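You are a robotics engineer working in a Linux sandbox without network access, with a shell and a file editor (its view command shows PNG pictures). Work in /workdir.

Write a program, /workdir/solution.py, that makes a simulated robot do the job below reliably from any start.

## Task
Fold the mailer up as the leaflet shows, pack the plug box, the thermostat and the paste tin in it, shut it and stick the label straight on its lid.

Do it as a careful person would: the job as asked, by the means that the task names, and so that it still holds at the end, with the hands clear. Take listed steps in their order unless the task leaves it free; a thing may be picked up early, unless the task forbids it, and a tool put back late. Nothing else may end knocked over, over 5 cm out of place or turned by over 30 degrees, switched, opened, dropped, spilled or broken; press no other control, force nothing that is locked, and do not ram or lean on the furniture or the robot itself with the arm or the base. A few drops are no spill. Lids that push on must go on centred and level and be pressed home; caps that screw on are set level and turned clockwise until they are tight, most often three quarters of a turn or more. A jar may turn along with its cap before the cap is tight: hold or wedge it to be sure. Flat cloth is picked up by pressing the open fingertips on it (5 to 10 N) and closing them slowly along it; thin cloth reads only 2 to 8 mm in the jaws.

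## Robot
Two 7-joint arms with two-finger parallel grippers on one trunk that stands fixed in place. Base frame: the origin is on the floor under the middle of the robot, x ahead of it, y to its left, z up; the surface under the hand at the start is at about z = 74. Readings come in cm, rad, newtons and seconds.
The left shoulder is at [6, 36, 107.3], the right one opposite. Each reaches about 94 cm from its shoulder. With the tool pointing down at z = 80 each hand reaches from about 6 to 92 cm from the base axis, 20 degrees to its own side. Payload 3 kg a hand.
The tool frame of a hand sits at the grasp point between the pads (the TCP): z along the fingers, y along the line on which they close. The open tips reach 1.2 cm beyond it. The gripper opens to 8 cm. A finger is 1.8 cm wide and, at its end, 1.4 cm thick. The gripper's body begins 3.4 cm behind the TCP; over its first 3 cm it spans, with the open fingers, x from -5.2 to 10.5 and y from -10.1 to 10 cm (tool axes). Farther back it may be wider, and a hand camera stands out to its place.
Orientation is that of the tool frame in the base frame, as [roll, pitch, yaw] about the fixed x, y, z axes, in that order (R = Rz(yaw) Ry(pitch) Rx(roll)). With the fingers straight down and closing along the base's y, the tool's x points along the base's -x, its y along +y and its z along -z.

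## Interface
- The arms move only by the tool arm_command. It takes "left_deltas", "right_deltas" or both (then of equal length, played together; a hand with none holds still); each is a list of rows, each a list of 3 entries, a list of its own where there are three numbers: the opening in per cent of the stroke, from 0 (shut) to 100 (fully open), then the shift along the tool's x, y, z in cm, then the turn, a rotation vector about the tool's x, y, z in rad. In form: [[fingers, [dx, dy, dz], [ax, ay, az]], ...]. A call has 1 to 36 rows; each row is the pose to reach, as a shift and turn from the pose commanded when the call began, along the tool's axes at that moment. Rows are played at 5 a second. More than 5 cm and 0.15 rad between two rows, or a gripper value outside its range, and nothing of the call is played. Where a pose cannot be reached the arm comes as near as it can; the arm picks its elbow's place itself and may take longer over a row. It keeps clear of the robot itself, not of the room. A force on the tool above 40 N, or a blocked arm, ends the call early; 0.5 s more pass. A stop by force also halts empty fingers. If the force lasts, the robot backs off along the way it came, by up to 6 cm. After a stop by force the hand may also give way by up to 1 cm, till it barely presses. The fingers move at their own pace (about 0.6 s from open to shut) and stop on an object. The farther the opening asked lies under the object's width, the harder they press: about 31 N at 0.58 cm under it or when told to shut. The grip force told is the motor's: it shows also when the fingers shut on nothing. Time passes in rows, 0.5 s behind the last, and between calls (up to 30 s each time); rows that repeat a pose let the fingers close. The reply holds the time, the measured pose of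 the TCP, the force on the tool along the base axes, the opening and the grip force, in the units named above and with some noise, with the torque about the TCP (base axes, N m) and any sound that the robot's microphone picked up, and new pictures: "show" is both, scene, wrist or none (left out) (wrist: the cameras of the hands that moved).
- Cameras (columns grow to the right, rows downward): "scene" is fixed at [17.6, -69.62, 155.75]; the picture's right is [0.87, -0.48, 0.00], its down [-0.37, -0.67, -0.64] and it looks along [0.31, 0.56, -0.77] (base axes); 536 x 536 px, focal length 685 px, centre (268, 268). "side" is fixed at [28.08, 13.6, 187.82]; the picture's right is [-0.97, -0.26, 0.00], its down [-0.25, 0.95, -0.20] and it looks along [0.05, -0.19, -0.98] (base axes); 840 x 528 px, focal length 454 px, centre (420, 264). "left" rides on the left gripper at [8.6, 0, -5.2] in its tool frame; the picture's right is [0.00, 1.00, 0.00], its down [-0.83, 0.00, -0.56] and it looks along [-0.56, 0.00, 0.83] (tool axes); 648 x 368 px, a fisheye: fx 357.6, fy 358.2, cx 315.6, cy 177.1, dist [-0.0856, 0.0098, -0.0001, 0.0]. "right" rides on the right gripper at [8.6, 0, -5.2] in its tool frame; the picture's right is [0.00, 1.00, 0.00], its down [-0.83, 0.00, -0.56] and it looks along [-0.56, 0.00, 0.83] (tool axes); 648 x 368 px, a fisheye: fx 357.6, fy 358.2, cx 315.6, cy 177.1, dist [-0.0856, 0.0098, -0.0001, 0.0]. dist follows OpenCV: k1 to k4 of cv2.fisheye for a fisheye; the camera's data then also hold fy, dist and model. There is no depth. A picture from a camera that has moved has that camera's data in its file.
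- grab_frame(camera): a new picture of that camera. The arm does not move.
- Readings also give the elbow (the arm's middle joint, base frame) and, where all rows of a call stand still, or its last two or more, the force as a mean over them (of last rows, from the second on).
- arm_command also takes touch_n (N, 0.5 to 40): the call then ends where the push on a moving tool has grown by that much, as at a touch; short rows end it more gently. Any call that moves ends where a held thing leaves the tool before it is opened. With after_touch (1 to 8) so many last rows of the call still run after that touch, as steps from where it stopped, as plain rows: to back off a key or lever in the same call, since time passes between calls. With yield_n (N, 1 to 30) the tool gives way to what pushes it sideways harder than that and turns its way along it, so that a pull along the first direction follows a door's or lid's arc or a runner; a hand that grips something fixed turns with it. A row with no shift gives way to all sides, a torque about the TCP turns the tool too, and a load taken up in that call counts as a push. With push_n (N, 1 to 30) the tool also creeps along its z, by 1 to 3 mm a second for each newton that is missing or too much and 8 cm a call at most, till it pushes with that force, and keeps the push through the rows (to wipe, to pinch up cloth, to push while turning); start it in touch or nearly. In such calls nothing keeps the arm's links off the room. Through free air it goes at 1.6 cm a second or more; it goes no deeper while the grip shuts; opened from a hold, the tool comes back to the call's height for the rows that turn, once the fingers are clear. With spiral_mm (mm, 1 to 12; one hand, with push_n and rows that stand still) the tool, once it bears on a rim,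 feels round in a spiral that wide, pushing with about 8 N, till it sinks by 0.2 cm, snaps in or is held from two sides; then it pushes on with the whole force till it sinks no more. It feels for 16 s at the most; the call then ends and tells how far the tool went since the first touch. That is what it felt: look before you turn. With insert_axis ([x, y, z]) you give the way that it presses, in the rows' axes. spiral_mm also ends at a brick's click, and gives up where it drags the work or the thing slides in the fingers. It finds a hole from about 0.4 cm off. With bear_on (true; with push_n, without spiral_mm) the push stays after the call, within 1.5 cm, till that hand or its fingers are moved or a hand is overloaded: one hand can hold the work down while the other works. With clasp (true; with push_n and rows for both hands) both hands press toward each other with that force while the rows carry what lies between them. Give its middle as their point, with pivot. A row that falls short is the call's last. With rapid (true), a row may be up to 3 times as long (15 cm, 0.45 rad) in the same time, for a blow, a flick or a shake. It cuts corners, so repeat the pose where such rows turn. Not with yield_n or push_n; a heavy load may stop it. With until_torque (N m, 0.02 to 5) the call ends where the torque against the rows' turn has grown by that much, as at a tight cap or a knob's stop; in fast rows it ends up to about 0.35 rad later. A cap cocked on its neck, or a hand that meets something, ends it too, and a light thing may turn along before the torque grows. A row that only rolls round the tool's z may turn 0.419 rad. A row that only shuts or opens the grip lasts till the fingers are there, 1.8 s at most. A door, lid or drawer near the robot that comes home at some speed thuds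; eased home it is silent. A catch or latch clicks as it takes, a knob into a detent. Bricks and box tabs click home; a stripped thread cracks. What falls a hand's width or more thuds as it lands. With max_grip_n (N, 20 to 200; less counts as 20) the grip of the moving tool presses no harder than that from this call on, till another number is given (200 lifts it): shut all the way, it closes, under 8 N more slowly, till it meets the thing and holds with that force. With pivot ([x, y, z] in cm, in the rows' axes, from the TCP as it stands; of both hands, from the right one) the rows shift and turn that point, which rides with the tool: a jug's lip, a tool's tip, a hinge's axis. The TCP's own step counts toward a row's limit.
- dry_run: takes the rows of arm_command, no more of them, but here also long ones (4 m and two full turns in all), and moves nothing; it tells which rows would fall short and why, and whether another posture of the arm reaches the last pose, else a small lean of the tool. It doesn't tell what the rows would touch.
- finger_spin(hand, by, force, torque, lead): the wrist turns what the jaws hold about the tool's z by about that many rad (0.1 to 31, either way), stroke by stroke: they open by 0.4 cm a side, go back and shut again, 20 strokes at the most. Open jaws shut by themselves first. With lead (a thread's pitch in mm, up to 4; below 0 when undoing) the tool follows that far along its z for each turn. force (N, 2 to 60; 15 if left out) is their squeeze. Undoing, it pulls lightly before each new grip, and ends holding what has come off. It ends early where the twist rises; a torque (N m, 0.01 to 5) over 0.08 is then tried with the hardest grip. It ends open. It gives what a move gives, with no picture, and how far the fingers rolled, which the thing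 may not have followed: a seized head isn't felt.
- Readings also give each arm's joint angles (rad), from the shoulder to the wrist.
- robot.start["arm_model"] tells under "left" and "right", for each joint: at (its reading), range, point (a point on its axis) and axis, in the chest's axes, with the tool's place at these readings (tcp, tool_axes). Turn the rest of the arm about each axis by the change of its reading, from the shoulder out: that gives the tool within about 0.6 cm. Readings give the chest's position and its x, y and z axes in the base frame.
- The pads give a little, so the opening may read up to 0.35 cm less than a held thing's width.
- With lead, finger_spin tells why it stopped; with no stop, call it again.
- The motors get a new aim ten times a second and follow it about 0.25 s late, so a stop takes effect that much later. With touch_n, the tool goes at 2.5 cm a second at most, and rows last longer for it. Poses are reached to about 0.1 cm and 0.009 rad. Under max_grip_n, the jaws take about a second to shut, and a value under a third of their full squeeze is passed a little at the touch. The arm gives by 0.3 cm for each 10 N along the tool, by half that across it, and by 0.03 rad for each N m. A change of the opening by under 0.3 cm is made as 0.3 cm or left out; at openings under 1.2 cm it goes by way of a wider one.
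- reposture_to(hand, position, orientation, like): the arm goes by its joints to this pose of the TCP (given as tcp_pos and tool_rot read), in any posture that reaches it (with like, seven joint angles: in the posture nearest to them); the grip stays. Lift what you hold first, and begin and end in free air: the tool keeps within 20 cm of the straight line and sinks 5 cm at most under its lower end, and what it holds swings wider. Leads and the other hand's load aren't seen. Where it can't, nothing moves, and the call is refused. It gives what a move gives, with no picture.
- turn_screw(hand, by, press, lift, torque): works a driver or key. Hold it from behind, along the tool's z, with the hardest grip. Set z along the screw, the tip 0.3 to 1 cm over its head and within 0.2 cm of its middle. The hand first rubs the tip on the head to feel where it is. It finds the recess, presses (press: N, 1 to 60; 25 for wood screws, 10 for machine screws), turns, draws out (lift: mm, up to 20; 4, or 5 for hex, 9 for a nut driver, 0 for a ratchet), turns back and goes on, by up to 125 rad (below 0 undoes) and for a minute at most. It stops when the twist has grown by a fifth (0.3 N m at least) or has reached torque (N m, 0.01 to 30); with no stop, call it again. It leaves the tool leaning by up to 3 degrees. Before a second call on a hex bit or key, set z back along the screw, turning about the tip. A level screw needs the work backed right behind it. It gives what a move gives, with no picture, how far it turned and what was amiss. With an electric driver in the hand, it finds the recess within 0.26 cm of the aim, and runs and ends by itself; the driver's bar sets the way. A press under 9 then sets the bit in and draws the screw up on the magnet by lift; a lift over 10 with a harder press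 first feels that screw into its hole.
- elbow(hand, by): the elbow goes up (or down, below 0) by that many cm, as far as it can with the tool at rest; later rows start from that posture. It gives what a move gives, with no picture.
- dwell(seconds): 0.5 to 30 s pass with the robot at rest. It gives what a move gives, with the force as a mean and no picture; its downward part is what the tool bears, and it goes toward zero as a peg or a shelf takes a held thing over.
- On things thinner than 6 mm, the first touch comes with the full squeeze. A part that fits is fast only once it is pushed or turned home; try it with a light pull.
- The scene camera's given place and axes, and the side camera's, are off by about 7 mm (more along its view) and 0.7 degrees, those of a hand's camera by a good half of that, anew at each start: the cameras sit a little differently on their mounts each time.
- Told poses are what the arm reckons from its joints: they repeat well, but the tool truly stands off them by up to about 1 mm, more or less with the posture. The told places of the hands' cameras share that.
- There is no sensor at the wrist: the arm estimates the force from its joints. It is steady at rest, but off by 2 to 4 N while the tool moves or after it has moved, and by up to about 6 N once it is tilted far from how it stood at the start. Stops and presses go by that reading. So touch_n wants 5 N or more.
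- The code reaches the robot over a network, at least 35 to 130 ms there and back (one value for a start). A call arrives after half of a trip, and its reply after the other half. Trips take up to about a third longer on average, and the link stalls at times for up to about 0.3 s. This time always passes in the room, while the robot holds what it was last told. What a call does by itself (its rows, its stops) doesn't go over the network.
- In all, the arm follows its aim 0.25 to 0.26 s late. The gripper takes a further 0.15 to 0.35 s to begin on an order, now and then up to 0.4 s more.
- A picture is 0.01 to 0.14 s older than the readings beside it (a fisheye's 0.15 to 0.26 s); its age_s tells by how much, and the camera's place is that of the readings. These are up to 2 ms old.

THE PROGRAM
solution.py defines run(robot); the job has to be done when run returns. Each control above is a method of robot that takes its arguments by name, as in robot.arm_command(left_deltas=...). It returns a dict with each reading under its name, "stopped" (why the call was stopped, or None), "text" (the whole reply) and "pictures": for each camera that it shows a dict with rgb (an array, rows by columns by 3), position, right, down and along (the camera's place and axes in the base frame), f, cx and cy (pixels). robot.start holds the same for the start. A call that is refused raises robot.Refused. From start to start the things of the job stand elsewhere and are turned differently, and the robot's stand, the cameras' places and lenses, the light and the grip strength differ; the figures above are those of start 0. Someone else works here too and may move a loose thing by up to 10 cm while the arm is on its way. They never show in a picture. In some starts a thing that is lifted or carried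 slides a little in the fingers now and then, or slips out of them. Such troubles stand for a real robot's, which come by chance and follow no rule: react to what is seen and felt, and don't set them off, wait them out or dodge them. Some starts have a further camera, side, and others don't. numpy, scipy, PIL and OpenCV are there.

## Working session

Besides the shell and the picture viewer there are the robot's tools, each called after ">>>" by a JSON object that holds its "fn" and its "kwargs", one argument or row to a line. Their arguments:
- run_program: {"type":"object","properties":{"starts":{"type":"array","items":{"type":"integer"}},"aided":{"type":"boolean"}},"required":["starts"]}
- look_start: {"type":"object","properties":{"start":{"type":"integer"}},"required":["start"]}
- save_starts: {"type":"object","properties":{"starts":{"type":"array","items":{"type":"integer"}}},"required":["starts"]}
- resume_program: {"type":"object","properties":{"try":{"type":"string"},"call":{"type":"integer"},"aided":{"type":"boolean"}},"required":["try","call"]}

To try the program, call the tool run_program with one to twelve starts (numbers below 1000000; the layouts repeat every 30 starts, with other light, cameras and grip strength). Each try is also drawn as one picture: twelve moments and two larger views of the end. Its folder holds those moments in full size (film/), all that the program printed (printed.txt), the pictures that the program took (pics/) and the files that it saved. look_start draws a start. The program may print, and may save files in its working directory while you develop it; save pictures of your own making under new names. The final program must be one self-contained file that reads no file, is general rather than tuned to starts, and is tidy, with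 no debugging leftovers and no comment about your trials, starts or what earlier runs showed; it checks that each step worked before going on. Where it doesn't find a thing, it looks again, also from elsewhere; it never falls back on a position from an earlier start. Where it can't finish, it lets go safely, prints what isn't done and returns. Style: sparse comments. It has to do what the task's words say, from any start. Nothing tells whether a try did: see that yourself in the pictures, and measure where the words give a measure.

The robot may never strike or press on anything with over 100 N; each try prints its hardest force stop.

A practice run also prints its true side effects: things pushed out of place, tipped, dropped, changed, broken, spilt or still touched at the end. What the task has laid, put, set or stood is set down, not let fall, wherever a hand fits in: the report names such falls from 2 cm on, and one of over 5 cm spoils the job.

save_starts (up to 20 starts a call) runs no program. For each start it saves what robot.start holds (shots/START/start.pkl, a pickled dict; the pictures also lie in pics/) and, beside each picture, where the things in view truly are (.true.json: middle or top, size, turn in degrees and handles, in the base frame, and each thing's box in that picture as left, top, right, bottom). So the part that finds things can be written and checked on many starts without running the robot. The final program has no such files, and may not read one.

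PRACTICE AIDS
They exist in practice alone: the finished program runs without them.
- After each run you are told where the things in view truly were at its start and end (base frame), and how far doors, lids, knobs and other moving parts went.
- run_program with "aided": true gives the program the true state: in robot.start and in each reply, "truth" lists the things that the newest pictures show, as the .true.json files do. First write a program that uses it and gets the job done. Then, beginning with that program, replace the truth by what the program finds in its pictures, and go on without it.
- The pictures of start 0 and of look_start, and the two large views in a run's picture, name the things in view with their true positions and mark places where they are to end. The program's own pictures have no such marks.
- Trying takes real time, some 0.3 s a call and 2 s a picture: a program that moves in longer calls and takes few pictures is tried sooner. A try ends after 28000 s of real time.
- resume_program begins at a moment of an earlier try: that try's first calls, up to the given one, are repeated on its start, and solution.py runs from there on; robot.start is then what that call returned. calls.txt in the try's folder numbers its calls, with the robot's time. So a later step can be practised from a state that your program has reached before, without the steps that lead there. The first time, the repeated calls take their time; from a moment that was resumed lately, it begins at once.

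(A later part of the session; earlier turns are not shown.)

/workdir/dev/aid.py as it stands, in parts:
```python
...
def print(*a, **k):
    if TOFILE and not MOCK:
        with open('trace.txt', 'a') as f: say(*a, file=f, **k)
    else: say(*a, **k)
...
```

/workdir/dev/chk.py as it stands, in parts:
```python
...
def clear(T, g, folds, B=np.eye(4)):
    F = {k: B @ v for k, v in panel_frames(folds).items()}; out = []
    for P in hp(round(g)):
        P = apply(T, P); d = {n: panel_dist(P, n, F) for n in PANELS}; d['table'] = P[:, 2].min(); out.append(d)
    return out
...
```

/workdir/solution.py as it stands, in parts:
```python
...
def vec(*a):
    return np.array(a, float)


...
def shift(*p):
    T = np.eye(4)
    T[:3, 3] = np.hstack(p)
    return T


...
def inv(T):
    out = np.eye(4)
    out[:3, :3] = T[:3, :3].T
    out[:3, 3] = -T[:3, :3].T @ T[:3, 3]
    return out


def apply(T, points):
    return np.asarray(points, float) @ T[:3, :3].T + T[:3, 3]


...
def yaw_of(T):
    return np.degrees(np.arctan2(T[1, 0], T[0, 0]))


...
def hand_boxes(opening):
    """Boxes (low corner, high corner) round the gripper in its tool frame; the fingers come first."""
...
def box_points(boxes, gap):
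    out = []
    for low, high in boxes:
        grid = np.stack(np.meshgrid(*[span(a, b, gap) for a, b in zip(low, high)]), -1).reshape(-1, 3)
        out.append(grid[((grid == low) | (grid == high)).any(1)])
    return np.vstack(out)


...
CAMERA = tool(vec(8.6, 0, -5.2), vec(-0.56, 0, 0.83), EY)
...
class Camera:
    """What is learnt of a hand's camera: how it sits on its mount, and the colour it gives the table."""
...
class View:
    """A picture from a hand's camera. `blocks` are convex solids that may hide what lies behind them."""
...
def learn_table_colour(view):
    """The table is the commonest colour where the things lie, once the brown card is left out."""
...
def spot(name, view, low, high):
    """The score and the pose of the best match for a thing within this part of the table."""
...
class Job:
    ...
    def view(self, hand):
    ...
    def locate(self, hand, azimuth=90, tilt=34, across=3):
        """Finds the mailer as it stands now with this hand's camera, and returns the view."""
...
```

```bash
cd /workdir; for s in 101 104 105 97; do echo == $s; ls runs/124_start$s/pics/*.png | tail -8 | xargs -n1 basename | tr '\n' ' '; echo; tail -12 runs/124_start$s/calls.txt | cut -c1-140; done; grep -n "label" solution.py | head -80
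```

```text
== 101
609_right.png 612_right.png 615_right.png 619_right.png 622_right.png 625_right.png 628_right.png 631_right.png 
566 1263.2 s arm_command
567 1264.2 s dwell
568 1264.3 s grab_frame
569 1268.1 s arm_command
570 1269.2 s dwell
571 1269.2 s grab_frame
572 1270.9 s arm_command
573 1272.3 s arm_command
574 1273.8 s arm_command
575 1275.2 s arm_command
576 1277.3 s arm_command
577 1280.7 s arm_command
== 104
542_right.png 573_left.png 577_right.png 580_right.png 583_right.png 586_right.png 590_right.png 593_right.png 
529 1196.3 s arm_command
530 1197.4 s dwell
531 1197.4 s grab_frame
532 1200.1 s arm_command
533 1201.2 s dwell
534 1201.3 s grab_frame
535 1202.7 s arm_command
536 1204.1 s arm_command
537 1205.7 s arm_command
538 1207.0 s arm_command
539 1209.2 s arm_command
540 1212.4 s arm_command
== 105
562_right.png 565_right.png 568_right.png 571_right.png 574_right.png 577_right.png 580_right.png 583_right.png 
519 1219.3 s arm_command
520 1220.4 s dwell
521 1220.5 s grab_frame
522 1224.5 s arm_command
523 1225.6 s dwell
524 1225.8 s grab_frame
525 1227.6 s arm_command
526 1229.0 s arm_command
527 1230.4 s arm_command
528 1231.9 s arm_command
529 1234.2 s arm_command
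530 1237.6 s arm_command
== 97
466_left.png 486_left.png 493_left.png 509_left.png 517_left.png 522_right.png 555_left.png 579_left.png 
509 1225.5 s arm_command
510 1227.3 s arm_command
511 1231.3 s arm_command
512 1232.3 s arm_command
513 1236.3 s arm_command
514 1237.7 s arm_command
515 1241.8 s arm_command
516 1242.8 s arm_command
517 1245.8 s arm_command
518 1246.8 s dwell
519 1247.0 s grab_frame
520 1251.2 s arm_command
1:"""Folds a roll-end mailer, packs it, shuts it and labels it. Lengths in cm, fold angles in degrees."""
847:    'label': (7.5, [('dark', oblong(-3.8, 3.8, -1.5, 5.9), oblong(-5, 5, -1.5, 7.1), -1, 1)]),
848:    'stuck label': (6.8, [('card', oblong(-3.8, 3.8, -5.7, 5.7), oblong(-5, 5, -5.7, 5.7), -1, 1)]),
1074:def label_fork(tab, slope, roll, opening=0):
1075:    """In the label's frame: the fork with its near pad, at this slope, under the edge of the tab at this angle."""
1082:def label_ways(hand, feeder, lid, slope, roll):
1083:    """A hand's ways to get under the tab, scoop it up, peel the label off, lay it on the lid and leave it."""
1085:        return [(shift(0, *offset) @ label_fork(tab, tab, roll)[0], 0) for offset in offsets]
1087:    scoop_tab = [label_fork(a, slope, roll, np.interp(a, (20, slope), (slope + 35, 18))) for a in span(0, slope, 3)]
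1130:def gap_to_feeder(label, points):
1131:    return box_distance(apply(inv(label), points), FEEDER).min()
1147:def work_place(near, label):
1152:        if gap_to_feeder(label, np.vstack([swept_beside(box, 'right'), apply(box, BLANK)])) > 2:
1157:def drag_plan(box, near, y, label):
1161:    margin = min(1.5, gap_to_feeder(label, apply(box, BLANK)) - 0.2)
1174:        if swept[:, 0].max() < depth and gap_to_feeder(label, swept) > margin:
1179:def drag_holds(first, last, label):
1188:        if on_card and all(gap_to_feeder(label, apply(blank_at(*p) @ holds['right'], HAND)) > 1.5
1202:        self.holder = self.grasp = self.near = self.left = self.label = self.swept = None
1206:        if self.label is not None:
1207:            points.append(apply(self.label, box_points(FEEDER, 2)))
1256:        self.label = self.search('label', 'right', vec(55, -25), wide['right']) @ shift(0, 0, FEEDER_TOP)
1278:        known = [apply(self.label, box_points(FEEDER + vec(-1, 1)[:, None], 99))]
1497:        for holds in drag_holds(first, last, self.label):
1518:        place = work_place(self.near, self.label)
1520:            stops, swept = drag_plan(self.box, self.near, place[1, 3], self.label)
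1858:    # ------------------------------------------------------------ the label
1860:    def find_label(self):
1862:            view, here = self.look('right', self.label[:3, 3], 150, 20, 24), self.label[:2, 3]
1863:            score, seen = spot('label', view, here - 13, here + 13)
1864:            self.label = (seen if score > 0.6 else self.search('label', 'right', here)) @ shift(0, 0, FEEDER_TOP)
1865:            if score > 0.6 and np.linalg.norm(self.label[:2, 3] - here) < 4:
1867:        raise Failed('the label was not found')
1869:    def reach_label(self):
1870:        """Takes a hand to the label, in a grip that lets its arm go on to the lid. Returns the hand and its ways."""
1873:            ways = label_ways(hand, self.label, self.box @ LABEL_PLACE, *grip)
1883:        raise Failed('the label is out of reach')
1885:    def take_label(self):
1886:        """Bends up the tab that juts out of the feeder, pinches it and peels the label off."""
1889:            self.find_label()
1890:            hand, ways = self.reach_label()
1900:        raise Failed('could not take the label')
1902:    def lay_label(self, hand, ways):
1903:        """Lands the label's far end, rolls the rest down, and lets go while the other hand pins it."""
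1921:    def press_label(self, hand, L):
1931:    def label_on_lid(self, hand):
1932:        """The label's pose in the mailer's frame, or None."""
1933:        score, pose = spot('stuck label', self.locate(hand), self.box[:2, 3] - 5, self.box[:2, 3] + 5)
1994:            self.lay_label(*self.take_label())
1995:            label = self.label_on_lid('left')
1996:            if label is not None:
2000:            raise Failed('the label is not on the lid')
2001:        self.press_label('left', self.box @ label)
2005:        if abs(yaw_of(label)) > 5:
2006:            raise Failed('the label is askew')
2026:             ('shutting it', job.shut), ('labelling it', job.stick)]
2034:    print('The mailer is folded, packed, shut and labelled.')
```

```bash
cd /workdir && sed -n 835,925p solution.py; sed -n 1858,2034p solution.py; grep -n "def locate" -A32 solution.py; grep -n "def look" -A28 solution.py
```

```text
def oblong(left, right, near, far):
    return np.array([(left, near, 0), (right, near, 0), (right, far, 0), (left, far, 0)])


# For each thing the height of its top and its patches there: a hue, an area and its surround, and their weights.
LOOKS = {
    'plug box': (1.8, [('red', oblong(-2.25, 0.25, -5.25, 5.25), oblong(-3, 1, -6, 6), 0.7, -0.7),
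                       ('steel', oblong(0.25, 2.25, -5.25, 5.25), oblong(-0.5, 3, -6, 6), 0.4, -0.4)]),
    'paste tin': (2.4, [('yellow', disc(2.45), disc(3.2), 1, -1)]),
    'thermostat': (2.65, [('card', disc(1.5), disc(2.5), 0.6, -1.2), ('yellow', disc(1.8), disc(2.7), 0.6, -1.2),
                          ('steel', disc(1.5), disc(2.5), -0.3, 0.3), ('steel', disc(2.6), disc(3.2), 0.3, -0.3)]),
    'label': (7.5, [('dark', oblong(-3.8, 3.8, -1.5, 5.9), oblong(-5, 5, -1.5, 7.1), -1, 1)]),
    'stuck label': (6.8, [('card', oblong(-3.8, 3.8, -5.7, 5.7), oblong(-5, 5, -5.7, 5.7), -1, 1)]),
}
ROUND = 'paste tin', 'thermostat'


def spot(name, view, low, high):
    """The score and the pose of the best match for a thing within this part of the table."""
    height, patches = LOOKS[name]
    hues = view.hues()
    yaws = [-90] if name in ROUND else range(0, 360, 5)

    def stencils(yaw):
        for _, area, surround, weight, counterweight in patches:
            inner = stencil([area], yaw, 9, pitch)
            outer = stencil([surround], yaw, 9, pitch) - inner
            yield inner * (weight / inner.sum()) + outer * (counterweight / outer.sum())

    for pitch in (0.25, 0.07):
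        grid = table_grid(np.subtract(low, 9), np.add(high, 9), height, pitch)
        layers = [np.multiply(*view.plan(hues[hue], grid)) for hue, *_ in patches]
        score, pose = best_match(layers, stencils, yaws, grid)
        low, high = pose[:2, 3] - 0.8, pose[:2, 3] + 0.8
        yaws = yaw_of(pose) + np.arange(-4, 4.1, 0.5) if len(yaws) > 1 else yaws
    if name == 'plug box' and yaw_of(pose) > 0:
        pose = pose @ turn(EZ, 180)
    return score, pose


def spot_fallen(view, low, high, known):
    """The pose of the largest patch that is neither table nor card nor one of the known solids, or None."""
    hues, grid = view.hues(), table_grid(low, high, 0, 0.2)
    strange = np.max([hues[hue] for hue in ('red', 'yellow', 'steel')], 0) * ~view.covered(known)
    patches = np.uint8(np.multiply(*view.plan(strange, grid)) > 0.4)
    for operation, size in ((cv2.MORPH_CLOSE, 5), (cv2.MORPH_OPEN, 7)):
        patches = cv2.morphologyEx(patches, operation, np.ones((size, size), np.uint8))
    outlines = [np.float32(grid[c[:, 0, 1], c[:, 0, 0], :2])
                for c in cv2.findContours(patches, cv2.RETR_EXTERNAL, cv2.CHAIN_APPROX_NONE)[0]]
    outlines = [outline for outline in outlines if 5 < cv2.contourArea(outline) < 75]
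    if not outlines:
        return None
    middle, (a, b), yaw = cv2.minAreaRect(max(outlines, key=cv2.contourArea))
    eye = view.told[:3, 3]
    middle += (eye[:2] - middle) * 1.8 / (eye[2] - TABLE)
    return on_table(*middle, wrap(yaw + 90 * (a > b) + 90, 180) - 90)


def calibrate(views, box):
    """Finds the flat blank's pose together with the way that the cameras sit on their mounts."""
    cameras = list(dict.fromkeys(view.camera for view in views))

    def model(x):
        for camera, numbers in zip(cameras, x[3:].reshape(-1, 6)):
            camera.mount = nudge(numbers)
        return mailer_solids(on_table(*x[:3]), {})

    start = np.r_[box[:2, 3], yaw_of(box), np.zeros(6 * len(cameras))]
    spread = np.r_[3, 3, 10, np.full(6 * len(cameras), 0.4)]
    x, share = fit(views, [view.card() for view in views], model, start, spread, (20, 12, 6, 3, 3))
    return on_table(*x[:3]), share


def track(view, box, folds):
    """The share of the mailer's outline that is seen near this pose and these folds, and its pose there."""
    names = list(folds)

    def model(x):
        return mailer_solids(on_table(*x[:3]), dict(zip(names, x[3:])))

    start = np.r_[box[:2, 3], yaw_of(box), list(folds.values())]
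    x, share = fit([view], [view.card()], model, start, np.r_[1, 1, 3, np.full(len(names), 4)])
    return share, on_table(*x[:3])


def coverage(view):
    """A score for a pose and folds of the mailer: how well its silhouette covers the card in the picture."""
    card = (2 * view.card() - 1) * view.clear
    return lambda box, folds: card[view.covered(mailer_solids(box, folds))].sum()

    # ------------------------------------------------------------ the label

    def find_label(self):
        for _ in range(4):
            view, here = self.look('right', self.label[:3, 3], 150, 20, 24), self.label[:2, 3]
            score, seen = spot('label', view, here - 13, here + 13)
            self.label = (seen if score > 0.6 else self.search('label', 'right', here)) @ shift(0, 0, FEEDER_TOP)
            if score > 0.6 and np.linalg.norm(self.label[:2, 3] - here) < 4:
                return self.rig.rest('right', 58)
        raise Failed('the label was not found')

    def reach_label(self):
        """Takes a hand to the label, in a grip that lets its arm go on to the lid. Returns the hand and its ways."""
        choices = []
        for grip, hand in product(LABEL_GRIPS, HANDS[::-1]):
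            ways = label_ways(hand, self.label, self.box @ LABEL_PLACE, *grip)
            poses = [T for way in ways for T, _ in way]
            choices.append((self.rig.route(hand, poses, 95, True)[0] + 0.2 * len(choices), hand, ways, poses))
            if min(cost for cost, *_ in choices) < 0.5 + 0.2 * len(choices):
                break
        for _, hand, ways, poses in sorted(choices, key=lambda choice: choice[0]):
            with suppress(Failed):
                self.rig.travel(hand, poses, 95, ways.under[0][1], spread=True)
                return hand, ways
            self.rig.rest(hand, 58 if hand == 'right' else 42)
        raise Failed('the label is out of reach')

    def take_label(self):
        """Bends up the tab that juts out of the feeder, pinches it and peels the label off."""
        rig = self.rig
        for _ in range(3):
            self.find_label()
            hand, ways = self.reach_label()
            rig.go(hand, ways.under, step=0.5)
            rig.go(hand, ways.scoop, step=0.2)
            rig.grip(hand, 0, max_grip_n=20)
            rig.grip(hand, 0, max_grip_n=200)
            if rig.width(hand) < 0.3:
                rig.go(hand, ways.peel, step=0.5)
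                return hand, ways
            rig.go(hand, (ways.under + ways.scoop)[::-1], step=0.3)
            rig.rest(hand)
        raise Failed('could not take the label')

    def lay_label(self, hand, ways):
        """Lands the label's far end, rolls the rest down, and lets go while the other hand pins it."""
        rig, other, L = self.rig, OTHER[hand], self.box @ LABEL_PLACE
        rig.go(hand, ways.lay[:1], step=2.5)
        rig.wait(1.5)
        rig.go(hand, ways.lay[1:], step=0.3)
        d = vec(cos(150), sin(150), 0)
        pin = L @ mirrored(tool(vec(-2.6, 3.9, 0), -d * sin(35) - EZ * cos(35), d, at=(0.9, 0, TIP)), SIDE[hand])
        aside = self.outward(other, 12) @ shift(0, 0, 8) @ pin
        rig.travel(other, [aside, shift(0, 0, 1) @ pin], 92, 0)
        rig.go(other, [shift(0, 0, 1) @ pin], step=1.5)
        rig.go(other, [shift(0, 0, -0.3) @ pin], step=0.1)
        rig.grip(hand, 25)
        rig.go(hand, ways.leave[:-1], step=0.3)
        rig.go(other, [shift(0, 0, 2) @ pin, aside], step=1.5)
        rig.rest(other)
        rig.go(hand, ways.leave[-1:])
        rig.rest(hand)

    def press_label(self, hand, L):
        rig = self.rig
        spots = [L @ mirrored(tool(vec(x, y * LABEL_PART, 0), -EZ, EX, at=(0, 0, TIP)), SIDE[hand])
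                 for y in (0, -1, 1) for x in (0, -2.4, 2.4)]
        rig.travel(hand, [shift(0, 0, 3) @ spots[0]] + spots, 90, 0)
        for T in spots:
            rig.go(hand, [shift(0, 0, 1) @ T], step=1.5)
            rig.go(hand, [shift(0, 0, z) @ T for z in (-0.3, -0.3, -0.3, -0.3, 0.2, 0.6, 1)], step=0.2)
        rig.go(hand, [shift(0, 0, 6) @ rig.aim[hand]])

    def label_on_lid(self, hand):
        """The label's pose in the mailer's frame, or None."""
        score, pose = spot('stuck label', self.locate(hand), self.box[:2, 3] - 5, self.box[:2, 3] + 5)
        pose = inv(self.box) @ pose
        return shift(*pose[:2, 3], WALL + CARD) @ turn(EZ, wrap(yaw_of(pose), 180)) if score > 0.5 else None

    # ------------------------------------------------------------ the steps of the job

    def take_up(self):
        """Gets the front wall into the right hand, and the blank to the work place."""
        for _ in range(4):
            place = self.lay_out()
            with suppress(Stopped):
                if self.take_front('right'):
                    return self.slide(place)
            self.holder, self.folds = None, {}
            self.regain()
            self.find_blank()
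        raise Failed('could not take up the front wall')

    def fold_up(self):
        self.take_up()
        self.locate('left')
        self.set_front()
        for hand in HANDS:
            if self.holder == hand:
                self.change_hands()
            self.locate(hand)
            self.fold(self.fold_front_ear, hand, hand + ' front ear', 50)
            self.fold(self.fold_back_ear, hand, hand + ' back ear', 55)
            self.fold(self.lift_side, hand, hand + ' outer', 10)
        self.stand_walls()
        self.roll_side('right')
        self.unhand('right')
        self.unhand('left')
        self.locate('right')
        self.hold_box('right')
        self.locate('left')
        self.roll_side('left')
        self.unhand('left')
        self.unhand('right')

    def fill(self):
        self.locate('left')
        for name in ITEMS:
            for _ in range(5):
                self.pack(name)
                if self.packed(name):
                    break
            else:
                raise Failed(f'the {name} is not in the mailer')
            del self.items[name]

    def shut(self):
        self.fold(self.fold_wing, 'right', 'right wing', 55, 150)
        self.fold(self.fold_wing, 'left', 'left wing', 55, 150)
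        self.fold(self.fold_tuck, 'left', 'tuck', 35)
        self.lower_lid(self.tuck_in, 'left', 64)
        self.lower_lid(self.press_lid, 'left', 85)
        self.rig.rest('left')

    def stick(self):
        for _ in range(3):
            self.lay_label(*self.take_label())
            label = self.label_on_lid('left')
            if label is not None:
                break
            self.rig.rest('left')
        else:
            raise Failed('the label is not on the lid')
        self.press_label('left', self.box @ label)
        if self.see_lid('left') <= 85:
            self.lower_lid(self.press_lid, 'left', 85)
        self.rig.rest('left')
        if abs(yaw_of(label)) > 5:
            raise Failed('the label is askew')

    def withdraw(self):
        """Sets down an item that is still held, lets go of everything and takes the hands clear."""
        rig = self.rig
        for hand in HANDS:
            with suppress(Failed, rig.robot.Refused):
                T = rig.aim[hand] = rig.pose(hand)
                if not rig.opening[hand] and rig.width(hand) > 1.5:
                    rig.touch(hand, [shift(0, 0, TABLE + 2 - T[2, 3]) @ T], 0.5, 10)
                rig.grip(hand, min(100, 12.5 * (rig.width(hand) + 1.5)))
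                rig.go(hand, [back_off(rig.aim[hand], 6)], step=1.5, slack=6)
        for hand in HANDS:
            with suppress(Failed, rig.robot.Refused):
                rig.rest(hand)


def run(robot):
    job = Job(robot)
    steps = [('finding the things', job.survey), ('folding the mailer', job.fold_up), ('packing it', job.fill),
             ('shutting it', job.shut), ('labelling it', job.stick)]
    for k, (_, step) in enumerate(steps):
        try:
            step()
        except Exception as trouble:
            job.withdraw()
            print(f'Stopped ({trouble}). Not done: {", ".join(name for name, _ in steps[k:])}.')
            return
    print('The mailer is folded, packed, shut and labelled.')
1289:    def locate_blank(self, views):
1290-        box = spot_blank(views)
1291-        x, share = fit(views, [view.card() for view in views], lambda x: mailer_solids(on_table(*x), {}),
1292-                       np.r_[box[:2, 3], yaw_of(box)], (3, 3, 10))
1293-        if share > 0.6:
1294-            self.box = on_table(*x)
1295-        return share > 0.6
1296-
1297-    def find_blank(self):
1298-        """Finds the flat blank from where the hands stand, or else from higher up."""
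1299-        if self.locate_blank([self.view(h) for h in HANDS]):
1300-            return
1301-        views = []
1302-        for hand in HANDS:
1303-            self.rig.rest(OTHER[hand])
1304-            views.append(self.look(hand, vec(52, -8 * SIDE[hand], TABLE), 130, 25, 48))
1305-        self.rig.rest('right')
1306-        if not self.locate_blank(views):
1307-            raise Failed('the flat blank was not found')
1308-
1309:    def locate(self, hand, azimuth=90, tilt=34, across=3):
1310-        """Finds the mailer as it stands now with this hand's camera, and returns the view."""
1311-        for aim in ((azimuth, tilt, 42), (azimuth + 30, 20, 50)):
1312-            view = self.look(hand, apply(self.box, (across * SIDE[hand], 3, 3)), *aim, 104)
1313-            share, box = track(view, self.box, self.folds)
1314-            if share < 0.7:
1315-                shifted = track(view, spot_mailer(view, self.box, self.folds), self.folds)
1316-                share, box = max((share, box), shifted, key=lambda found: found[0])
1317-            if share > 0.45:
1318-                break
1319-        else:
1320-            raise Failed('the mailer was not found')
1321-        self.box = box
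1322-        if self.holder:
1323-            _, y, z = apply(inv(box), self.rig.pose(self.holder)[:3, 3]) - PANELS['front'][1]
1324-            self.folds['front'] = np.degrees(np.arctan2(z, -y))
1325-            self.grasp = inv(box @ front_at(self.folds['front'])) @ self.rig.pose(self.holder)
1326-        return view
1327-
1328-    def fold(self, step, hand, name, least, *aim):
1329-        """Does a step until the panel is seen to stay folded at least that far."""
1330-        for _ in range(5):
1331-            try:
1332-                step(hand)
1333-            except Stopped:
1334-                self.regain()
1335-                self.locate(hand)
1336-                continue
1337-            if fold_seen(self.locate(hand, *aim), self.box, self.folds, name) > least:
1338-                return
1339-        raise Failed(f'the {name} does not stay folded')
1340-
1341-    # ------------------------------------------------------------ handling the items
1228:    def look(self, hand, target, azimuth, tilt, distance, height=100):
1229-        """A view of the target; the azimuth is counted from ahead toward the hand's own side."""
1230-        for aim in ((azimuth, tilt), ((azimuth + 180) / 2, tilt + 10), (180, 34)):
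1231-            pose = viewpoint(target, -SIDE[hand] * aim[0], aim[1], distance)
1232-            if self.rig.reaches(hand, [pose], height):
1233-                break
1234-        self.rig.travel(hand, [pose], height)
1235-        return self.view(hand)
1236-
1237-    def survey(self):
1238-        """Finds the table's edges and the things, and learns from several views of the blank how the cameras sit."""
1239-        wide = {h: self.look(h, vec(55, y, TABLE), 180, 15, 52) for h, y in (('left', 34), ('right', -20))}
1240-        for view in wide.values():
1241-            learn_table_colour(view)
1242-        views = list(wide.values())
1243-        for _ in range(3):
1244-            target = np.clip(apply(spot_blank(views), MIDDLE), (50, -2, 0), (60, 10, TABLE))
1245-            views = []
1246-            for hand in HANDS:
1247-                self.rig.rest(OTHER[hand])
1248-                views += [self.look(hand, target, *aim) for aim in ((50, 20, 38), (130, 25, 46), (215, 15, 42))]
1249-            self.rig.rest('right')
1250-            self.box, share = calibrate(views, spot_blank(views))
1251-            if share > 0.7:
1252-                break
1253-        else:
1254-            raise Failed('the flat blank was not found')
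1255-        self.near, self.left = table_edges(list(wide.values()))
1256-        self.label = self.search('label', 'right', vec(55, -25), wide['right']) @ shift(0, 0, FEEDER_TOP)
```

```bash
cd /workdir && for s in 101 104 105; do ls runs/124_start$s/pics/*.png | tail -14 | xargs -n1 basename | tr '\n' ' '; echo; done; cat dev/sheet.py
```

```text
537_left.png 544_left.png 562_left.png 571_left.png 575_right.png 605_left.png 609_right.png 612_right.png 615_right.png 619_right.png 622_right.png 625_right.png 628_right.png 631_right.png 
478_left.png 487_left.png 507_left.png 514_left.png 530_left.png 538_left.png 542_right.png 573_left.png 577_right.png 580_right.png 583_right.png 586_right.png 590_right.png 593_right.png 
486_left.png 493_left.png 511_left.png 520_left.png 524_right.png 557_left.png 562_right.png 565_right.png 568_right.png 571_right.png 574_right.png 577_right.png 580_right.png 583_right.png 
"""python dev/sheet.py RUN out.png n1 n2 ... : contact sheet of a run's pictures"""
import sys, glob, cv2, numpy as np
run = glob.glob('/workdir/runs/%s*' % sys.argv[1])[0]; ims = []
for n in sys.argv[3:]:
    f = glob.glob(run + '/pics/%s_*.png' % n.zfill(3))[0]; im = cv2.imread(f)
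    if 'side' in f: im = im[60:428, 150:798]
    elif 'scene' in f: im = cv2.resize(im[120:420, 0:528], (648, 368))
    cv2.putText(im, f.split('/')[-1][:-4], (5, 18), 0, .6, (0, 255, 255), 2); ims.append(im)
if len(ims) % 2: ims.append(ims[0] * 0)
cv2.imwrite('/workdir/pics/' + sys.argv[2], np.vstack([np.hstack(ims[i:i + 2]) for i in range(0, len(ims), 2)]))
```

```bash
cd /workdir && python - <<'E'
import cv2, numpy as np, glob
fs=['runs/124_start101/pics/605_left.png','runs/124_start104/pics/573_left.png','runs/124_start105/pics/557_left.png','runs/124_start97/pics/555_left.png','runs/124_start98/pics/*','runs/124_start99/pics/*']
ims=[]
for f in fs:
    if '*' in f: f=sorted(glob.glob(f+'_left.png'))[-2]
    im=cv2.imread(f); cv2.putText(im,f[5:],(5,18),0,.6,(0,255,255),2); ims.append(im)
cv2.imwrite('pics/lab.png',np.vstack([np.hstack(ims[i:i+2]) for i in range(0,6,2)]))
E
grep -n "class View" -A75 solution.py
```

```text
648:class View:
649-    """A picture from a hand's camera. `blocks` are convex solids that may hide what lies behind them."""
650-
651-    def __init__(self, picture, camera, blocks):
652-        self.lens, self.camera, self.blocks = picture, camera, blocks
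653-        self.told = shift(picture['position'])
654-        self.told[:3, :3] = np.column_stack([picture[axis] for axis in ('right', 'down', 'along')])
655-        self.log = np.log(cv2.GaussianBlur(np.float32(picture['rgb']), (0, 0), 0.8) + 8)
656-        clear = np.float32((picture['rgb'].max(2) > 1) & ~self.covered(blocks))
657-        self.clear = cv2.erode(clear, np.ones((9, 9), np.uint8), borderValue=0)
658-
659-    def covered(self, solids):
660-        """The pixels that these convex solids take up."""
661-        mask = np.zeros(self.log.shape[:2], np.uint8)
662-        for near in map(self.local, solids):
663-            if near[:, 2].max() > 1:
664-                corners = near[cv2.convexHull(self.flat(near), returnPoints=False)[:, 0]]
665-                corners[:, 2] = np.maximum(corners[:, 2], 1)
666-                rim = np.linspace(corners, np.roll(corners, -1, 0), 8, axis=1).reshape(-1, 3)
667-                cv2.fillPoly(mask, [np.int32(np.round(self.pixels(rim)))], 1)
668-        return mask > 0
669-
670-    def local(self, points):
671-        return apply(inv(self.told @ self.camera.mount), points)
672-
673-    @staticmethod
674-    def flat(local):
675-        return np.float32(local[:, :2] / np.maximum(local[:, 2:], 1))
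676-
677-    def pixels(self, local):
678-        c, r = self.lens, np.hypot(local[..., 0], local[..., 1]) + 1e-9
679-        t = np.minimum(np.arctan2(r, local[..., 2]), 1.5)
680-        scale = t * np.polyval([*c['dist'][::-1], 1], t * t) / r
681-        return np.stack([c['cx'] + c['f'] * scale * local[..., 0], c['cy'] + c['fy'] * scale * local[..., 1]], -1) - 0.5
682-
683-    def project(self, points):
684-        return self.pixels(self.local(points))
685-
686-    @staticmethod
687-    def sample(image, pixels):
688-        return cv2.remap(image, np.float32(pixels), None, cv2.INTER_LINEAR)
689-
690-    def plan(self, image, grid):
691-        """The image at these points of the room, and which of them it shows."""
692-        pixels = self.project(grid)
693-        return self.sample(image, pixels), self.sample(self.clear, pixels) > 0.99
694-
695-    def tint(self):
696-        """Log colours against those of the table."""
697-        return self.log - self.camera.table
698-
699-    def card(self):
700-        red, green, blue = cv2.split(self.tint())
701-        return ramp(red - blue, 0.05, 0.4) * ramp(red - green, 0, 0.06)
702-
703-    def hues(self):
704-        red, green, blue = cv2.split(self.tint())
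705-        return {'red': ramp(red - green - np.maximum(green - blue, 0), 0.08, 0.25), 'steel': ramp(blue - red, 0, 0.1),
706-                'yellow': ramp(2 * green - red - blue, 0.12, 0.32), 'dark': ramp(-green, 0.2, 0.7), 'card': self.card()}
707-
708-    def outline(self, solids, gap=0.5):
709-        """Points on the silhouette of convex solids, each as two of their corners and a share of the way between."""
710-        flat = self.flat(self.local(np.vstack(solids)))
711-        first = np.cumsum([0] + [len(s) for s in solids])
712-        hulls = [a + cv2.convexHull(flat[a:b], returnPoints=False)[:, 0] for a, b in zip(first, first[1:])]
713-        i, j = np.hstack(hulls), np.hstack([np.roll(h, -1) for h in hulls])
714-        count = np.int32(np.linalg.norm(flat[j] - flat[i], axis=1) * 30 / gap + 0.5)
715-        share = np.hstack([(np.arange(n) + 0.5) / n for n in count if n])
716-        i, j = np.repeat(i, count), np.repeat(j, count)
717-        along = flat[j] - flat[i]
718-        outward = along[:, ::-1] * (1, -1) / np.linalg.norm(along, axis=1)[:, None]
719-        free = np.ones(len(i), bool)
720-        for reach in (0.003, 0.015):
721-            probe = flat[i] + share[:, None] * along + reach * outward
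722-            for h in hulls:
723-                side, offset = np.roll(flat[h], -1, 0) - flat[h], probe[:, None] - flat[h]
```

View /workdir/pics/lab.png

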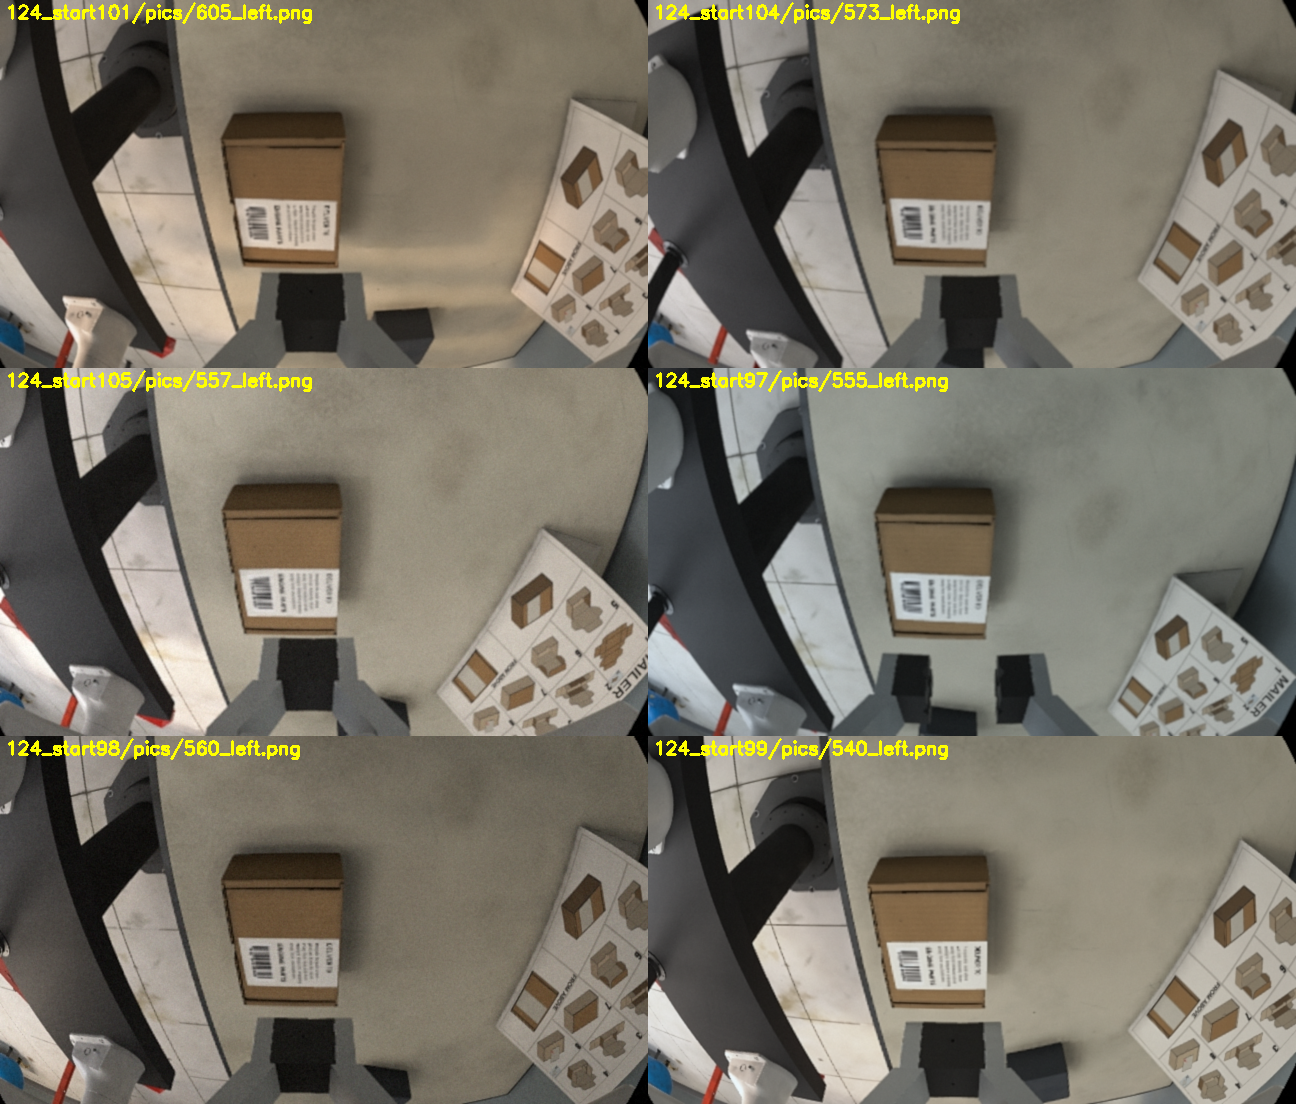

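```bash
cd /workdir && sed -n 1196,1228p solution.py; grep -n "def viewpoint" -A10 solution.py; grep -n "def best_match" -A18 solution.py; grep -n "def see_lid" -A14 solution.py;  grep -n "^LABEL_" solution.py; cat runs/124_start101/pics/605_left.json | head -c 900; ls dev; grep -n "def learn_table_colour" -A12 solution.py
```

```text
    """`box` and `folds` are the mailer as last known; `holder` is the hand that pinches its front wall, at `grasp`."""

    def __init__(self, robot):
        self.rig = Rig(robot, self.obstacles)
        self.cameras = {hand: Camera() for hand in HANDS}
        self.box, self.folds, self.items = np.eye(4), {}, {}
        self.holder = self.grasp = self.near = self.left = self.label = self.swept = None

    def obstacles(self):
        points = [apply(self.box @ F, FACES[name][::37]) for name, F in panel_frames(self.folds).items()]
        if self.label is not None:
            points.append(apply(self.label, box_points(FEEDER, 2)))
        return np.vstack(points)

    def placed(self, hand, way):
        """A way given for the mailer's right side, on this hand's side of it in the base frame."""
        return [(self.box @ mirrored(T, SIDE[hand]), opening) for T, opening in way]

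    def outward(self, hand, distance):
        return shift(distance * SIDE[hand] * self.box[:3, 0])

    # ------------------------------------------------------------ looking

    def view(self, hand):
        rig = self.rig
        rig.wait(0.5)
        blocks = []
        for h in HANDS:
            boxes = hand_boxes(12.5 * rig.width(h)) + vec(-0.25, 0.25)[:, None]
            blocks += [apply(rig.pose(h), box_points([b], 99)) for b in (boxes[:7] if h == hand else boxes)]
        return View(rig.picture(hand), self.cameras[hand], blocks + rig.solids(OTHER[hand]))

    def look(self, hand, target, azimuth, tilt, distance, height=100):
613:def viewpoint(target, azimuth, tilt, distance):
614-    """The tool pose from which its camera looks down on the target, tilted that far toward the azimuth."""
615-    d = vec(cos(azimuth), sin(azimuth), 0)
616-    along = -d * sin(tilt) - EZ * cos(tilt)
617-    return tool(target - distance * along, along, np.cross(-d, along)) @ inv(CAMERA)
618-
619-
620-def nudge(x):
621-    T = shift(x[:3])
622-    T[:3, :3] = cv2.Rodrigues(np.radians(x[3:]))[0]
623-    return T
798:def best_match(layers, stencils, yaws, grid):
799-    """The score and the pose at which the stencils, a function of the yaw, best match these layers of a plan."""
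800-    best = -np.inf, None
801-    for yaw in yaws:
802-        score = sum(cv2.matchTemplate(layer, pattern, cv2.TM_CCORR) for layer, pattern in zip(layers, stencils(yaw)))
803-        k = np.unravel_index(score.argmax(), score.shape) + (np.array(grid.shape[:2]) - score.shape) // 2
804-        if score.max() > best[0]:
805-            best = score.max(), on_table(*grid[k[0], k[1], :2], yaw)
806-    return best
807-
808-
809-def learn_table_colour(view):
810-    """The table is the commonest colour where the things lie, once the brown card is left out."""
811-    plan, seen = view.plan(view.log, table_grid((47, -45), (75, 52), 0, 0.5))
812-    colours = plan[seen]
813-    colours = colours[colours[:, 1] > np.median(colours[:, 1]) - 0.4]
814-    warmth = colours[:, 0] - colours[:, 2]
815-    view.camera.table = np.median(colours[np.abs(warmth - np.percentile(warmth, 25)) < 0.06], 0)
816-
1846:    def see_lid(self, hand):
1847-        self.folds['lid'] = fold_seen(self.locate(hand, 90, 48, -5), self.box, self.folds, 'lid')
1848-        return self.folds['lid']
1849-
1850-    def lower_lid(self, step, hand, least):
1851-        """Does a step until the lid is seen to stay down at least that far."""
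1852-        for _ in range(4):
1853-            step(hand)
1854-            if self.see_lid(hand) > least:
1855-                return
1856-        raise Failed('the lid does not stay shut')
1857-
1858-    # ------------------------------------------------------------ the label
1859-
1860-    def find_label(self):
1099:LABEL_GRIPS = (50, 20), (50, 40), (56, 50), (62, 55)
1100:LABEL_PART, LABEL_PLACE = 3.8, shift(2, 0.15, WALL + CARD)
{"position": [56.98, 33.48, 111.71], "right": [1.0, -0.0022, -0.0012], "down": [-0.0011, -0.8272, 0.5618], "along": [-0.0023, -0.5618, -0.8272], "f": 357.6, "cx": 315.6, "cy": 177.1, "fy": 358.2, "dist": [-0.0856, 0.0098, -0.0001, 0.0], "model": "fisheye", "age_s": 0.196}aid.py
base.py
chk.py
col.py
col2.py
d1.py
d2.py
e1.py
e2.py
e3.py
e4.py
e5.py
e6.py
e7.py
e8.py
e9.py
edges.json
env.sh
f1.py
f2.py
f3.py
f4.py
f5.py
fs.py
fs2.py
fs3.py
g1.py
g2.py
g3.py
g4.py
g5.py
g6.py
gap.py
geo.py
h1.py
h10.py
h2.py
h3.py
h4.py
h5.py
h6.py
h7.py
h8.py
h9.py
l1.py
l2.py
l3.py
l4.py
l5.py
lab.py
laberr.py
layouts.py
lerr.py
m1.py
mock.py
old_straddle.txt
outl.py
p1.py
p2.py
p3.py
pl.py
pl2.py
q1.py
q2.py
q3.py
r1.py
r2.py
r3.py
res.py
s1.py
s2.py
s3.py
s4.py
sheet.py
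srch.py
state.py
sub.py
sw.py
t1.py
t2.py
t3.py
th.pkl
th.py
th2.py
th3.py
v1.py
vis.py
w1.py
w2.py
wide.py
809:def learn_table_colour(view):
810-    """The table is the commonest colour where the things lie, once the brown card is left out."""
811-    plan, seen = view.plan(view.log, table_grid((47, -45), (75, 52), 0, 0.5))
812-    colours = plan[seen]
813-    colours = colours[colours[:, 1] > np.median(colours[:, 1]) - 0.4]
814-    warmth = colours[:, 0] - colours[:, 2]
815-    view.camera.table = np.median(colours[np.abs(warmth - np.percentile(warmth, 25)) < 0.06], 0)
816-
817-
818-def spot_blank(views):
819-    """The flat blank's pose, roughly, wherever it lies."""
820-    grid = table_grid((-5, -65), (115, 85), CARD, 0.5)
821-    card, count = mosaic(views, [view.card() for view in views], grid)
```

```bash
cd /workdir && cat > dev/stuck.py <<'E'
import sys, glob, json, cv2, numpy as np
sys.path.insert(0,'/workdir')
from solution import *
def load(f, cam, opening=None):
    p=json.load(open(f[:-4]+'.json')); p['rgb']=cv2.imread(f)[...,::-1].copy()
    told=shift(p['position']); told[:3,:3]=np.column_stack([p[a] for a in('right','down','along')])
    T=told@inv(CAMERA); blocks=[]
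    if opening is not None:
        boxes=hand_boxes(opening)+vec(-.25,.25)[:,None]
        blocks=[apply(T,box_points([b],99)) for b in boxes[:7]]
    return View(p,cam,blocks)
ims=[]
for s,n,xy in ((101,605,(53.5,7)),(104,573,(50,21.6)),(105,557,(51.5,6.5)),(98,560,(51.2,6.3)),(99,540,(52.5,12.7)),(97,555,(50.9,13.5))):
    fs=sorted(glob.glob(f'runs/124_start{s}/pics/*_left.png'))
    cam=Camera(); learn_table_colour(load(fs[1],cam))
    out=[]
    for o in (None,0,25,100):
        v=load(f'runs/124_start{s}/pics/{n}_left.png',cam,o)
        out.append(round(float(spot('stuck label',v,np.array(xy)-5,np.array(xy)+5)[0]),2))
        if o==0: ims.append(np.uint8(v.lens['rgb'][...,::-1]*(0.3+0.7*v.clear[...,None])))
    print(s,out)
cv2.imwrite('pics/lab.png',np.vstack([np.hstack(ims[i:i+2]) for i in range(0,4,2)]))
E
python dev/stuck.py
```

```text
101 [0.84, 0.84, 0.84, 0.84]
104 [0.76, 0.76, 0.76, 0.76]
105 [0.78, 0.78, 0.78, 0.78]
98 [0.79, 0.79, 0.79, 0.79]
99 [0.81, 0.8, 0.8, 0.81]
97 [0.77, 0.77, 0.77, 0.77]
```

View /workdir/pics/lab.png

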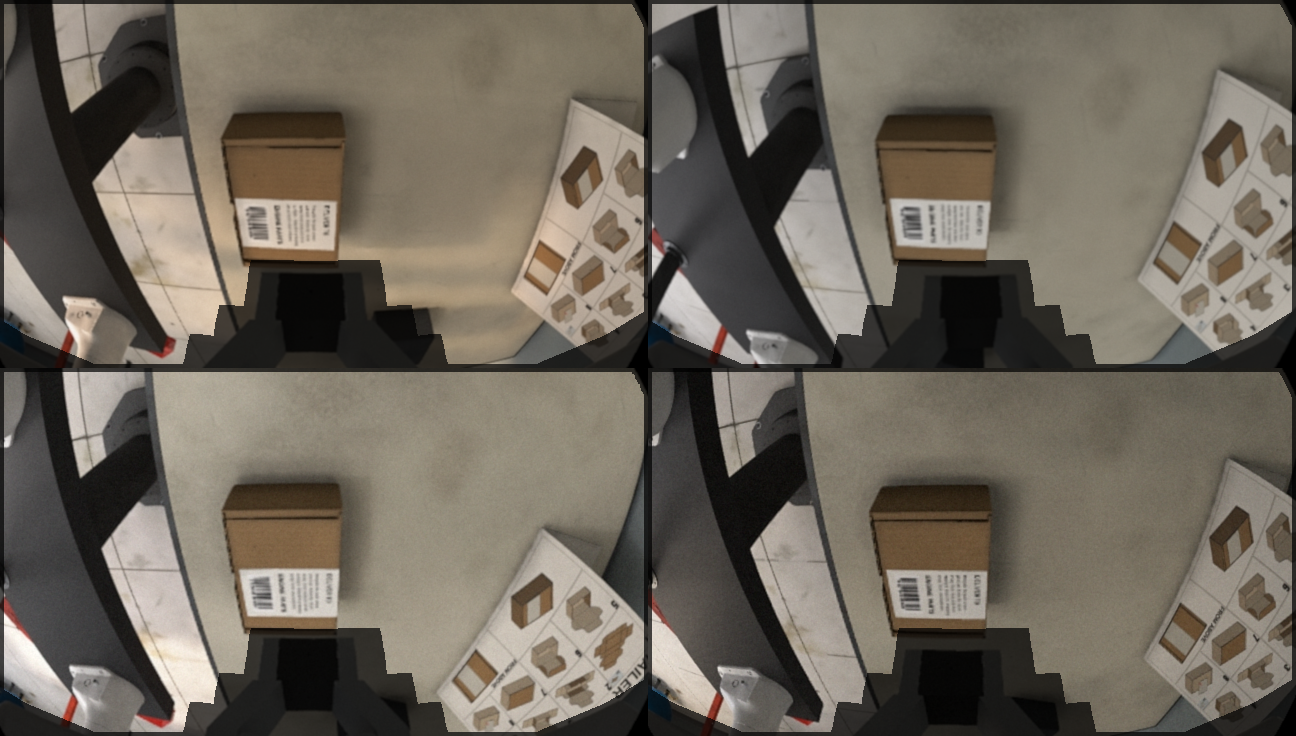

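```bash
cd /workdir && grep -n "def label_on_lid" -A9 src/*.py; cat mk; grep -n "def solids" -A14 src/b_rig.py; grep -n "def rest" -A16 src/b_rig.py; python - <<'E'
s=open('solution.py').read()
old="""        score, pose = spot('stuck label', self.locate(hand), self.box[:2, 3] - 5, self.box[:2, 3] + 5)
"""
new="""        view = self.locate(hand)
        score, pose = spot('stuck label', view, self.box[:2, 3] - 5, self.box[:2, 3] + 5)
        import pickle; pickle.dump(dict(pic=view.lens, mount=view.camera.mount, table=view.camera.table, blocks=view.blocks, box=self.box, folds=self.folds), open('stuck.pkl', 'wb')); print('stuck', score, pose[:2, 3], yaw_of(pose), self.box[:2, 3])
"""
assert old in s
open('solution.py','w').write(s.replace(old,new))
E
```

```text
src/e_job.py:766:    def label_on_lid(self, hand):
src/e_job.py-767-        """The label's pose in the mailer's frame, or None."""
src/e_job.py-768-        score, pose = spot('stuck label', self.locate(hand), self.box[:2, 3] - 5, self.box[:2, 3] + 5)
src/e_job.py-769-        pose = inv(self.box) @ pose
src/e_job.py-770-        self.tell('stuck %.2f %s %.1f' % (score, pose[:2, 3], wrap(yaw_of(pose), 180)))
src/e_job.py-771-        return shift(*pose[:2, 3], WALL + CARD) @ turn(EZ, wrap(yaw_of(pose), 180)) if score > 0.5 else None
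src/e_job.py-772-
src/e_job.py-773-    # ------------------------------------------------------------ the steps of the job
src/e_job.py-774-
src/e_job.py-775-    def take_up(self):
#!/bin/bash
# mk part [mock args]: builds solution.py from src + dev/aid.py + dev/part.py
cd /workdir; p=$1; shift; cat src/[a-y]_*.py dev/aid.py dev/$p.py > solution.py; [ $# -gt 0 ] && python dev/mock.py "$@" | grep -i mock; true
86:    def solids(self, hand, margin=0):
87-        return [ball[:3] + (ball[3] + margin) * BALL for ball in self.arms[hand].balls(self.joints(hand))]
88-
89-    def picture(self, camera):
90-        return self.robot.grab_frame(camera=camera)['pictures'][camera]
91-
92-    def wait(self, seconds):
93-        self.reply = self.robot.dwell(seconds=seconds)
94-
95-    def play(self, rows, retries=3, slack=0.4, **options):
96-        """Plays rows (pose, opening) of one hand or both; goes on after a jolt, or rows short by less than `slack`."""
97-        count = max(map(len, rows.values()))
98-        rows = {h: r + r[-1:] * (count - len(r)) for h, r in rows.items()}
99-        self.bearing = {h: force for h, force in self.bearing.items() if h not in rows}
100-        if 'push_n' in options:
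277:    def rest(self, hand, aside=42):
278-        """Takes a hand up and out of the other's way, and unwinds the arm if it has turned right round."""
279-        if abs(self.joints(hand)[2]) > 1.6 or abs(self.joints(hand)[4]) > 2.3:
280-            self.travel(hand, [aloft(hand, 57)], TABLE + 30)
281-            self.reposture(hand, aloft(hand, 57), SEEDS[0])
282-        self.travel(hand, [aloft(hand, 42, aside)], TABLE + 30)
```

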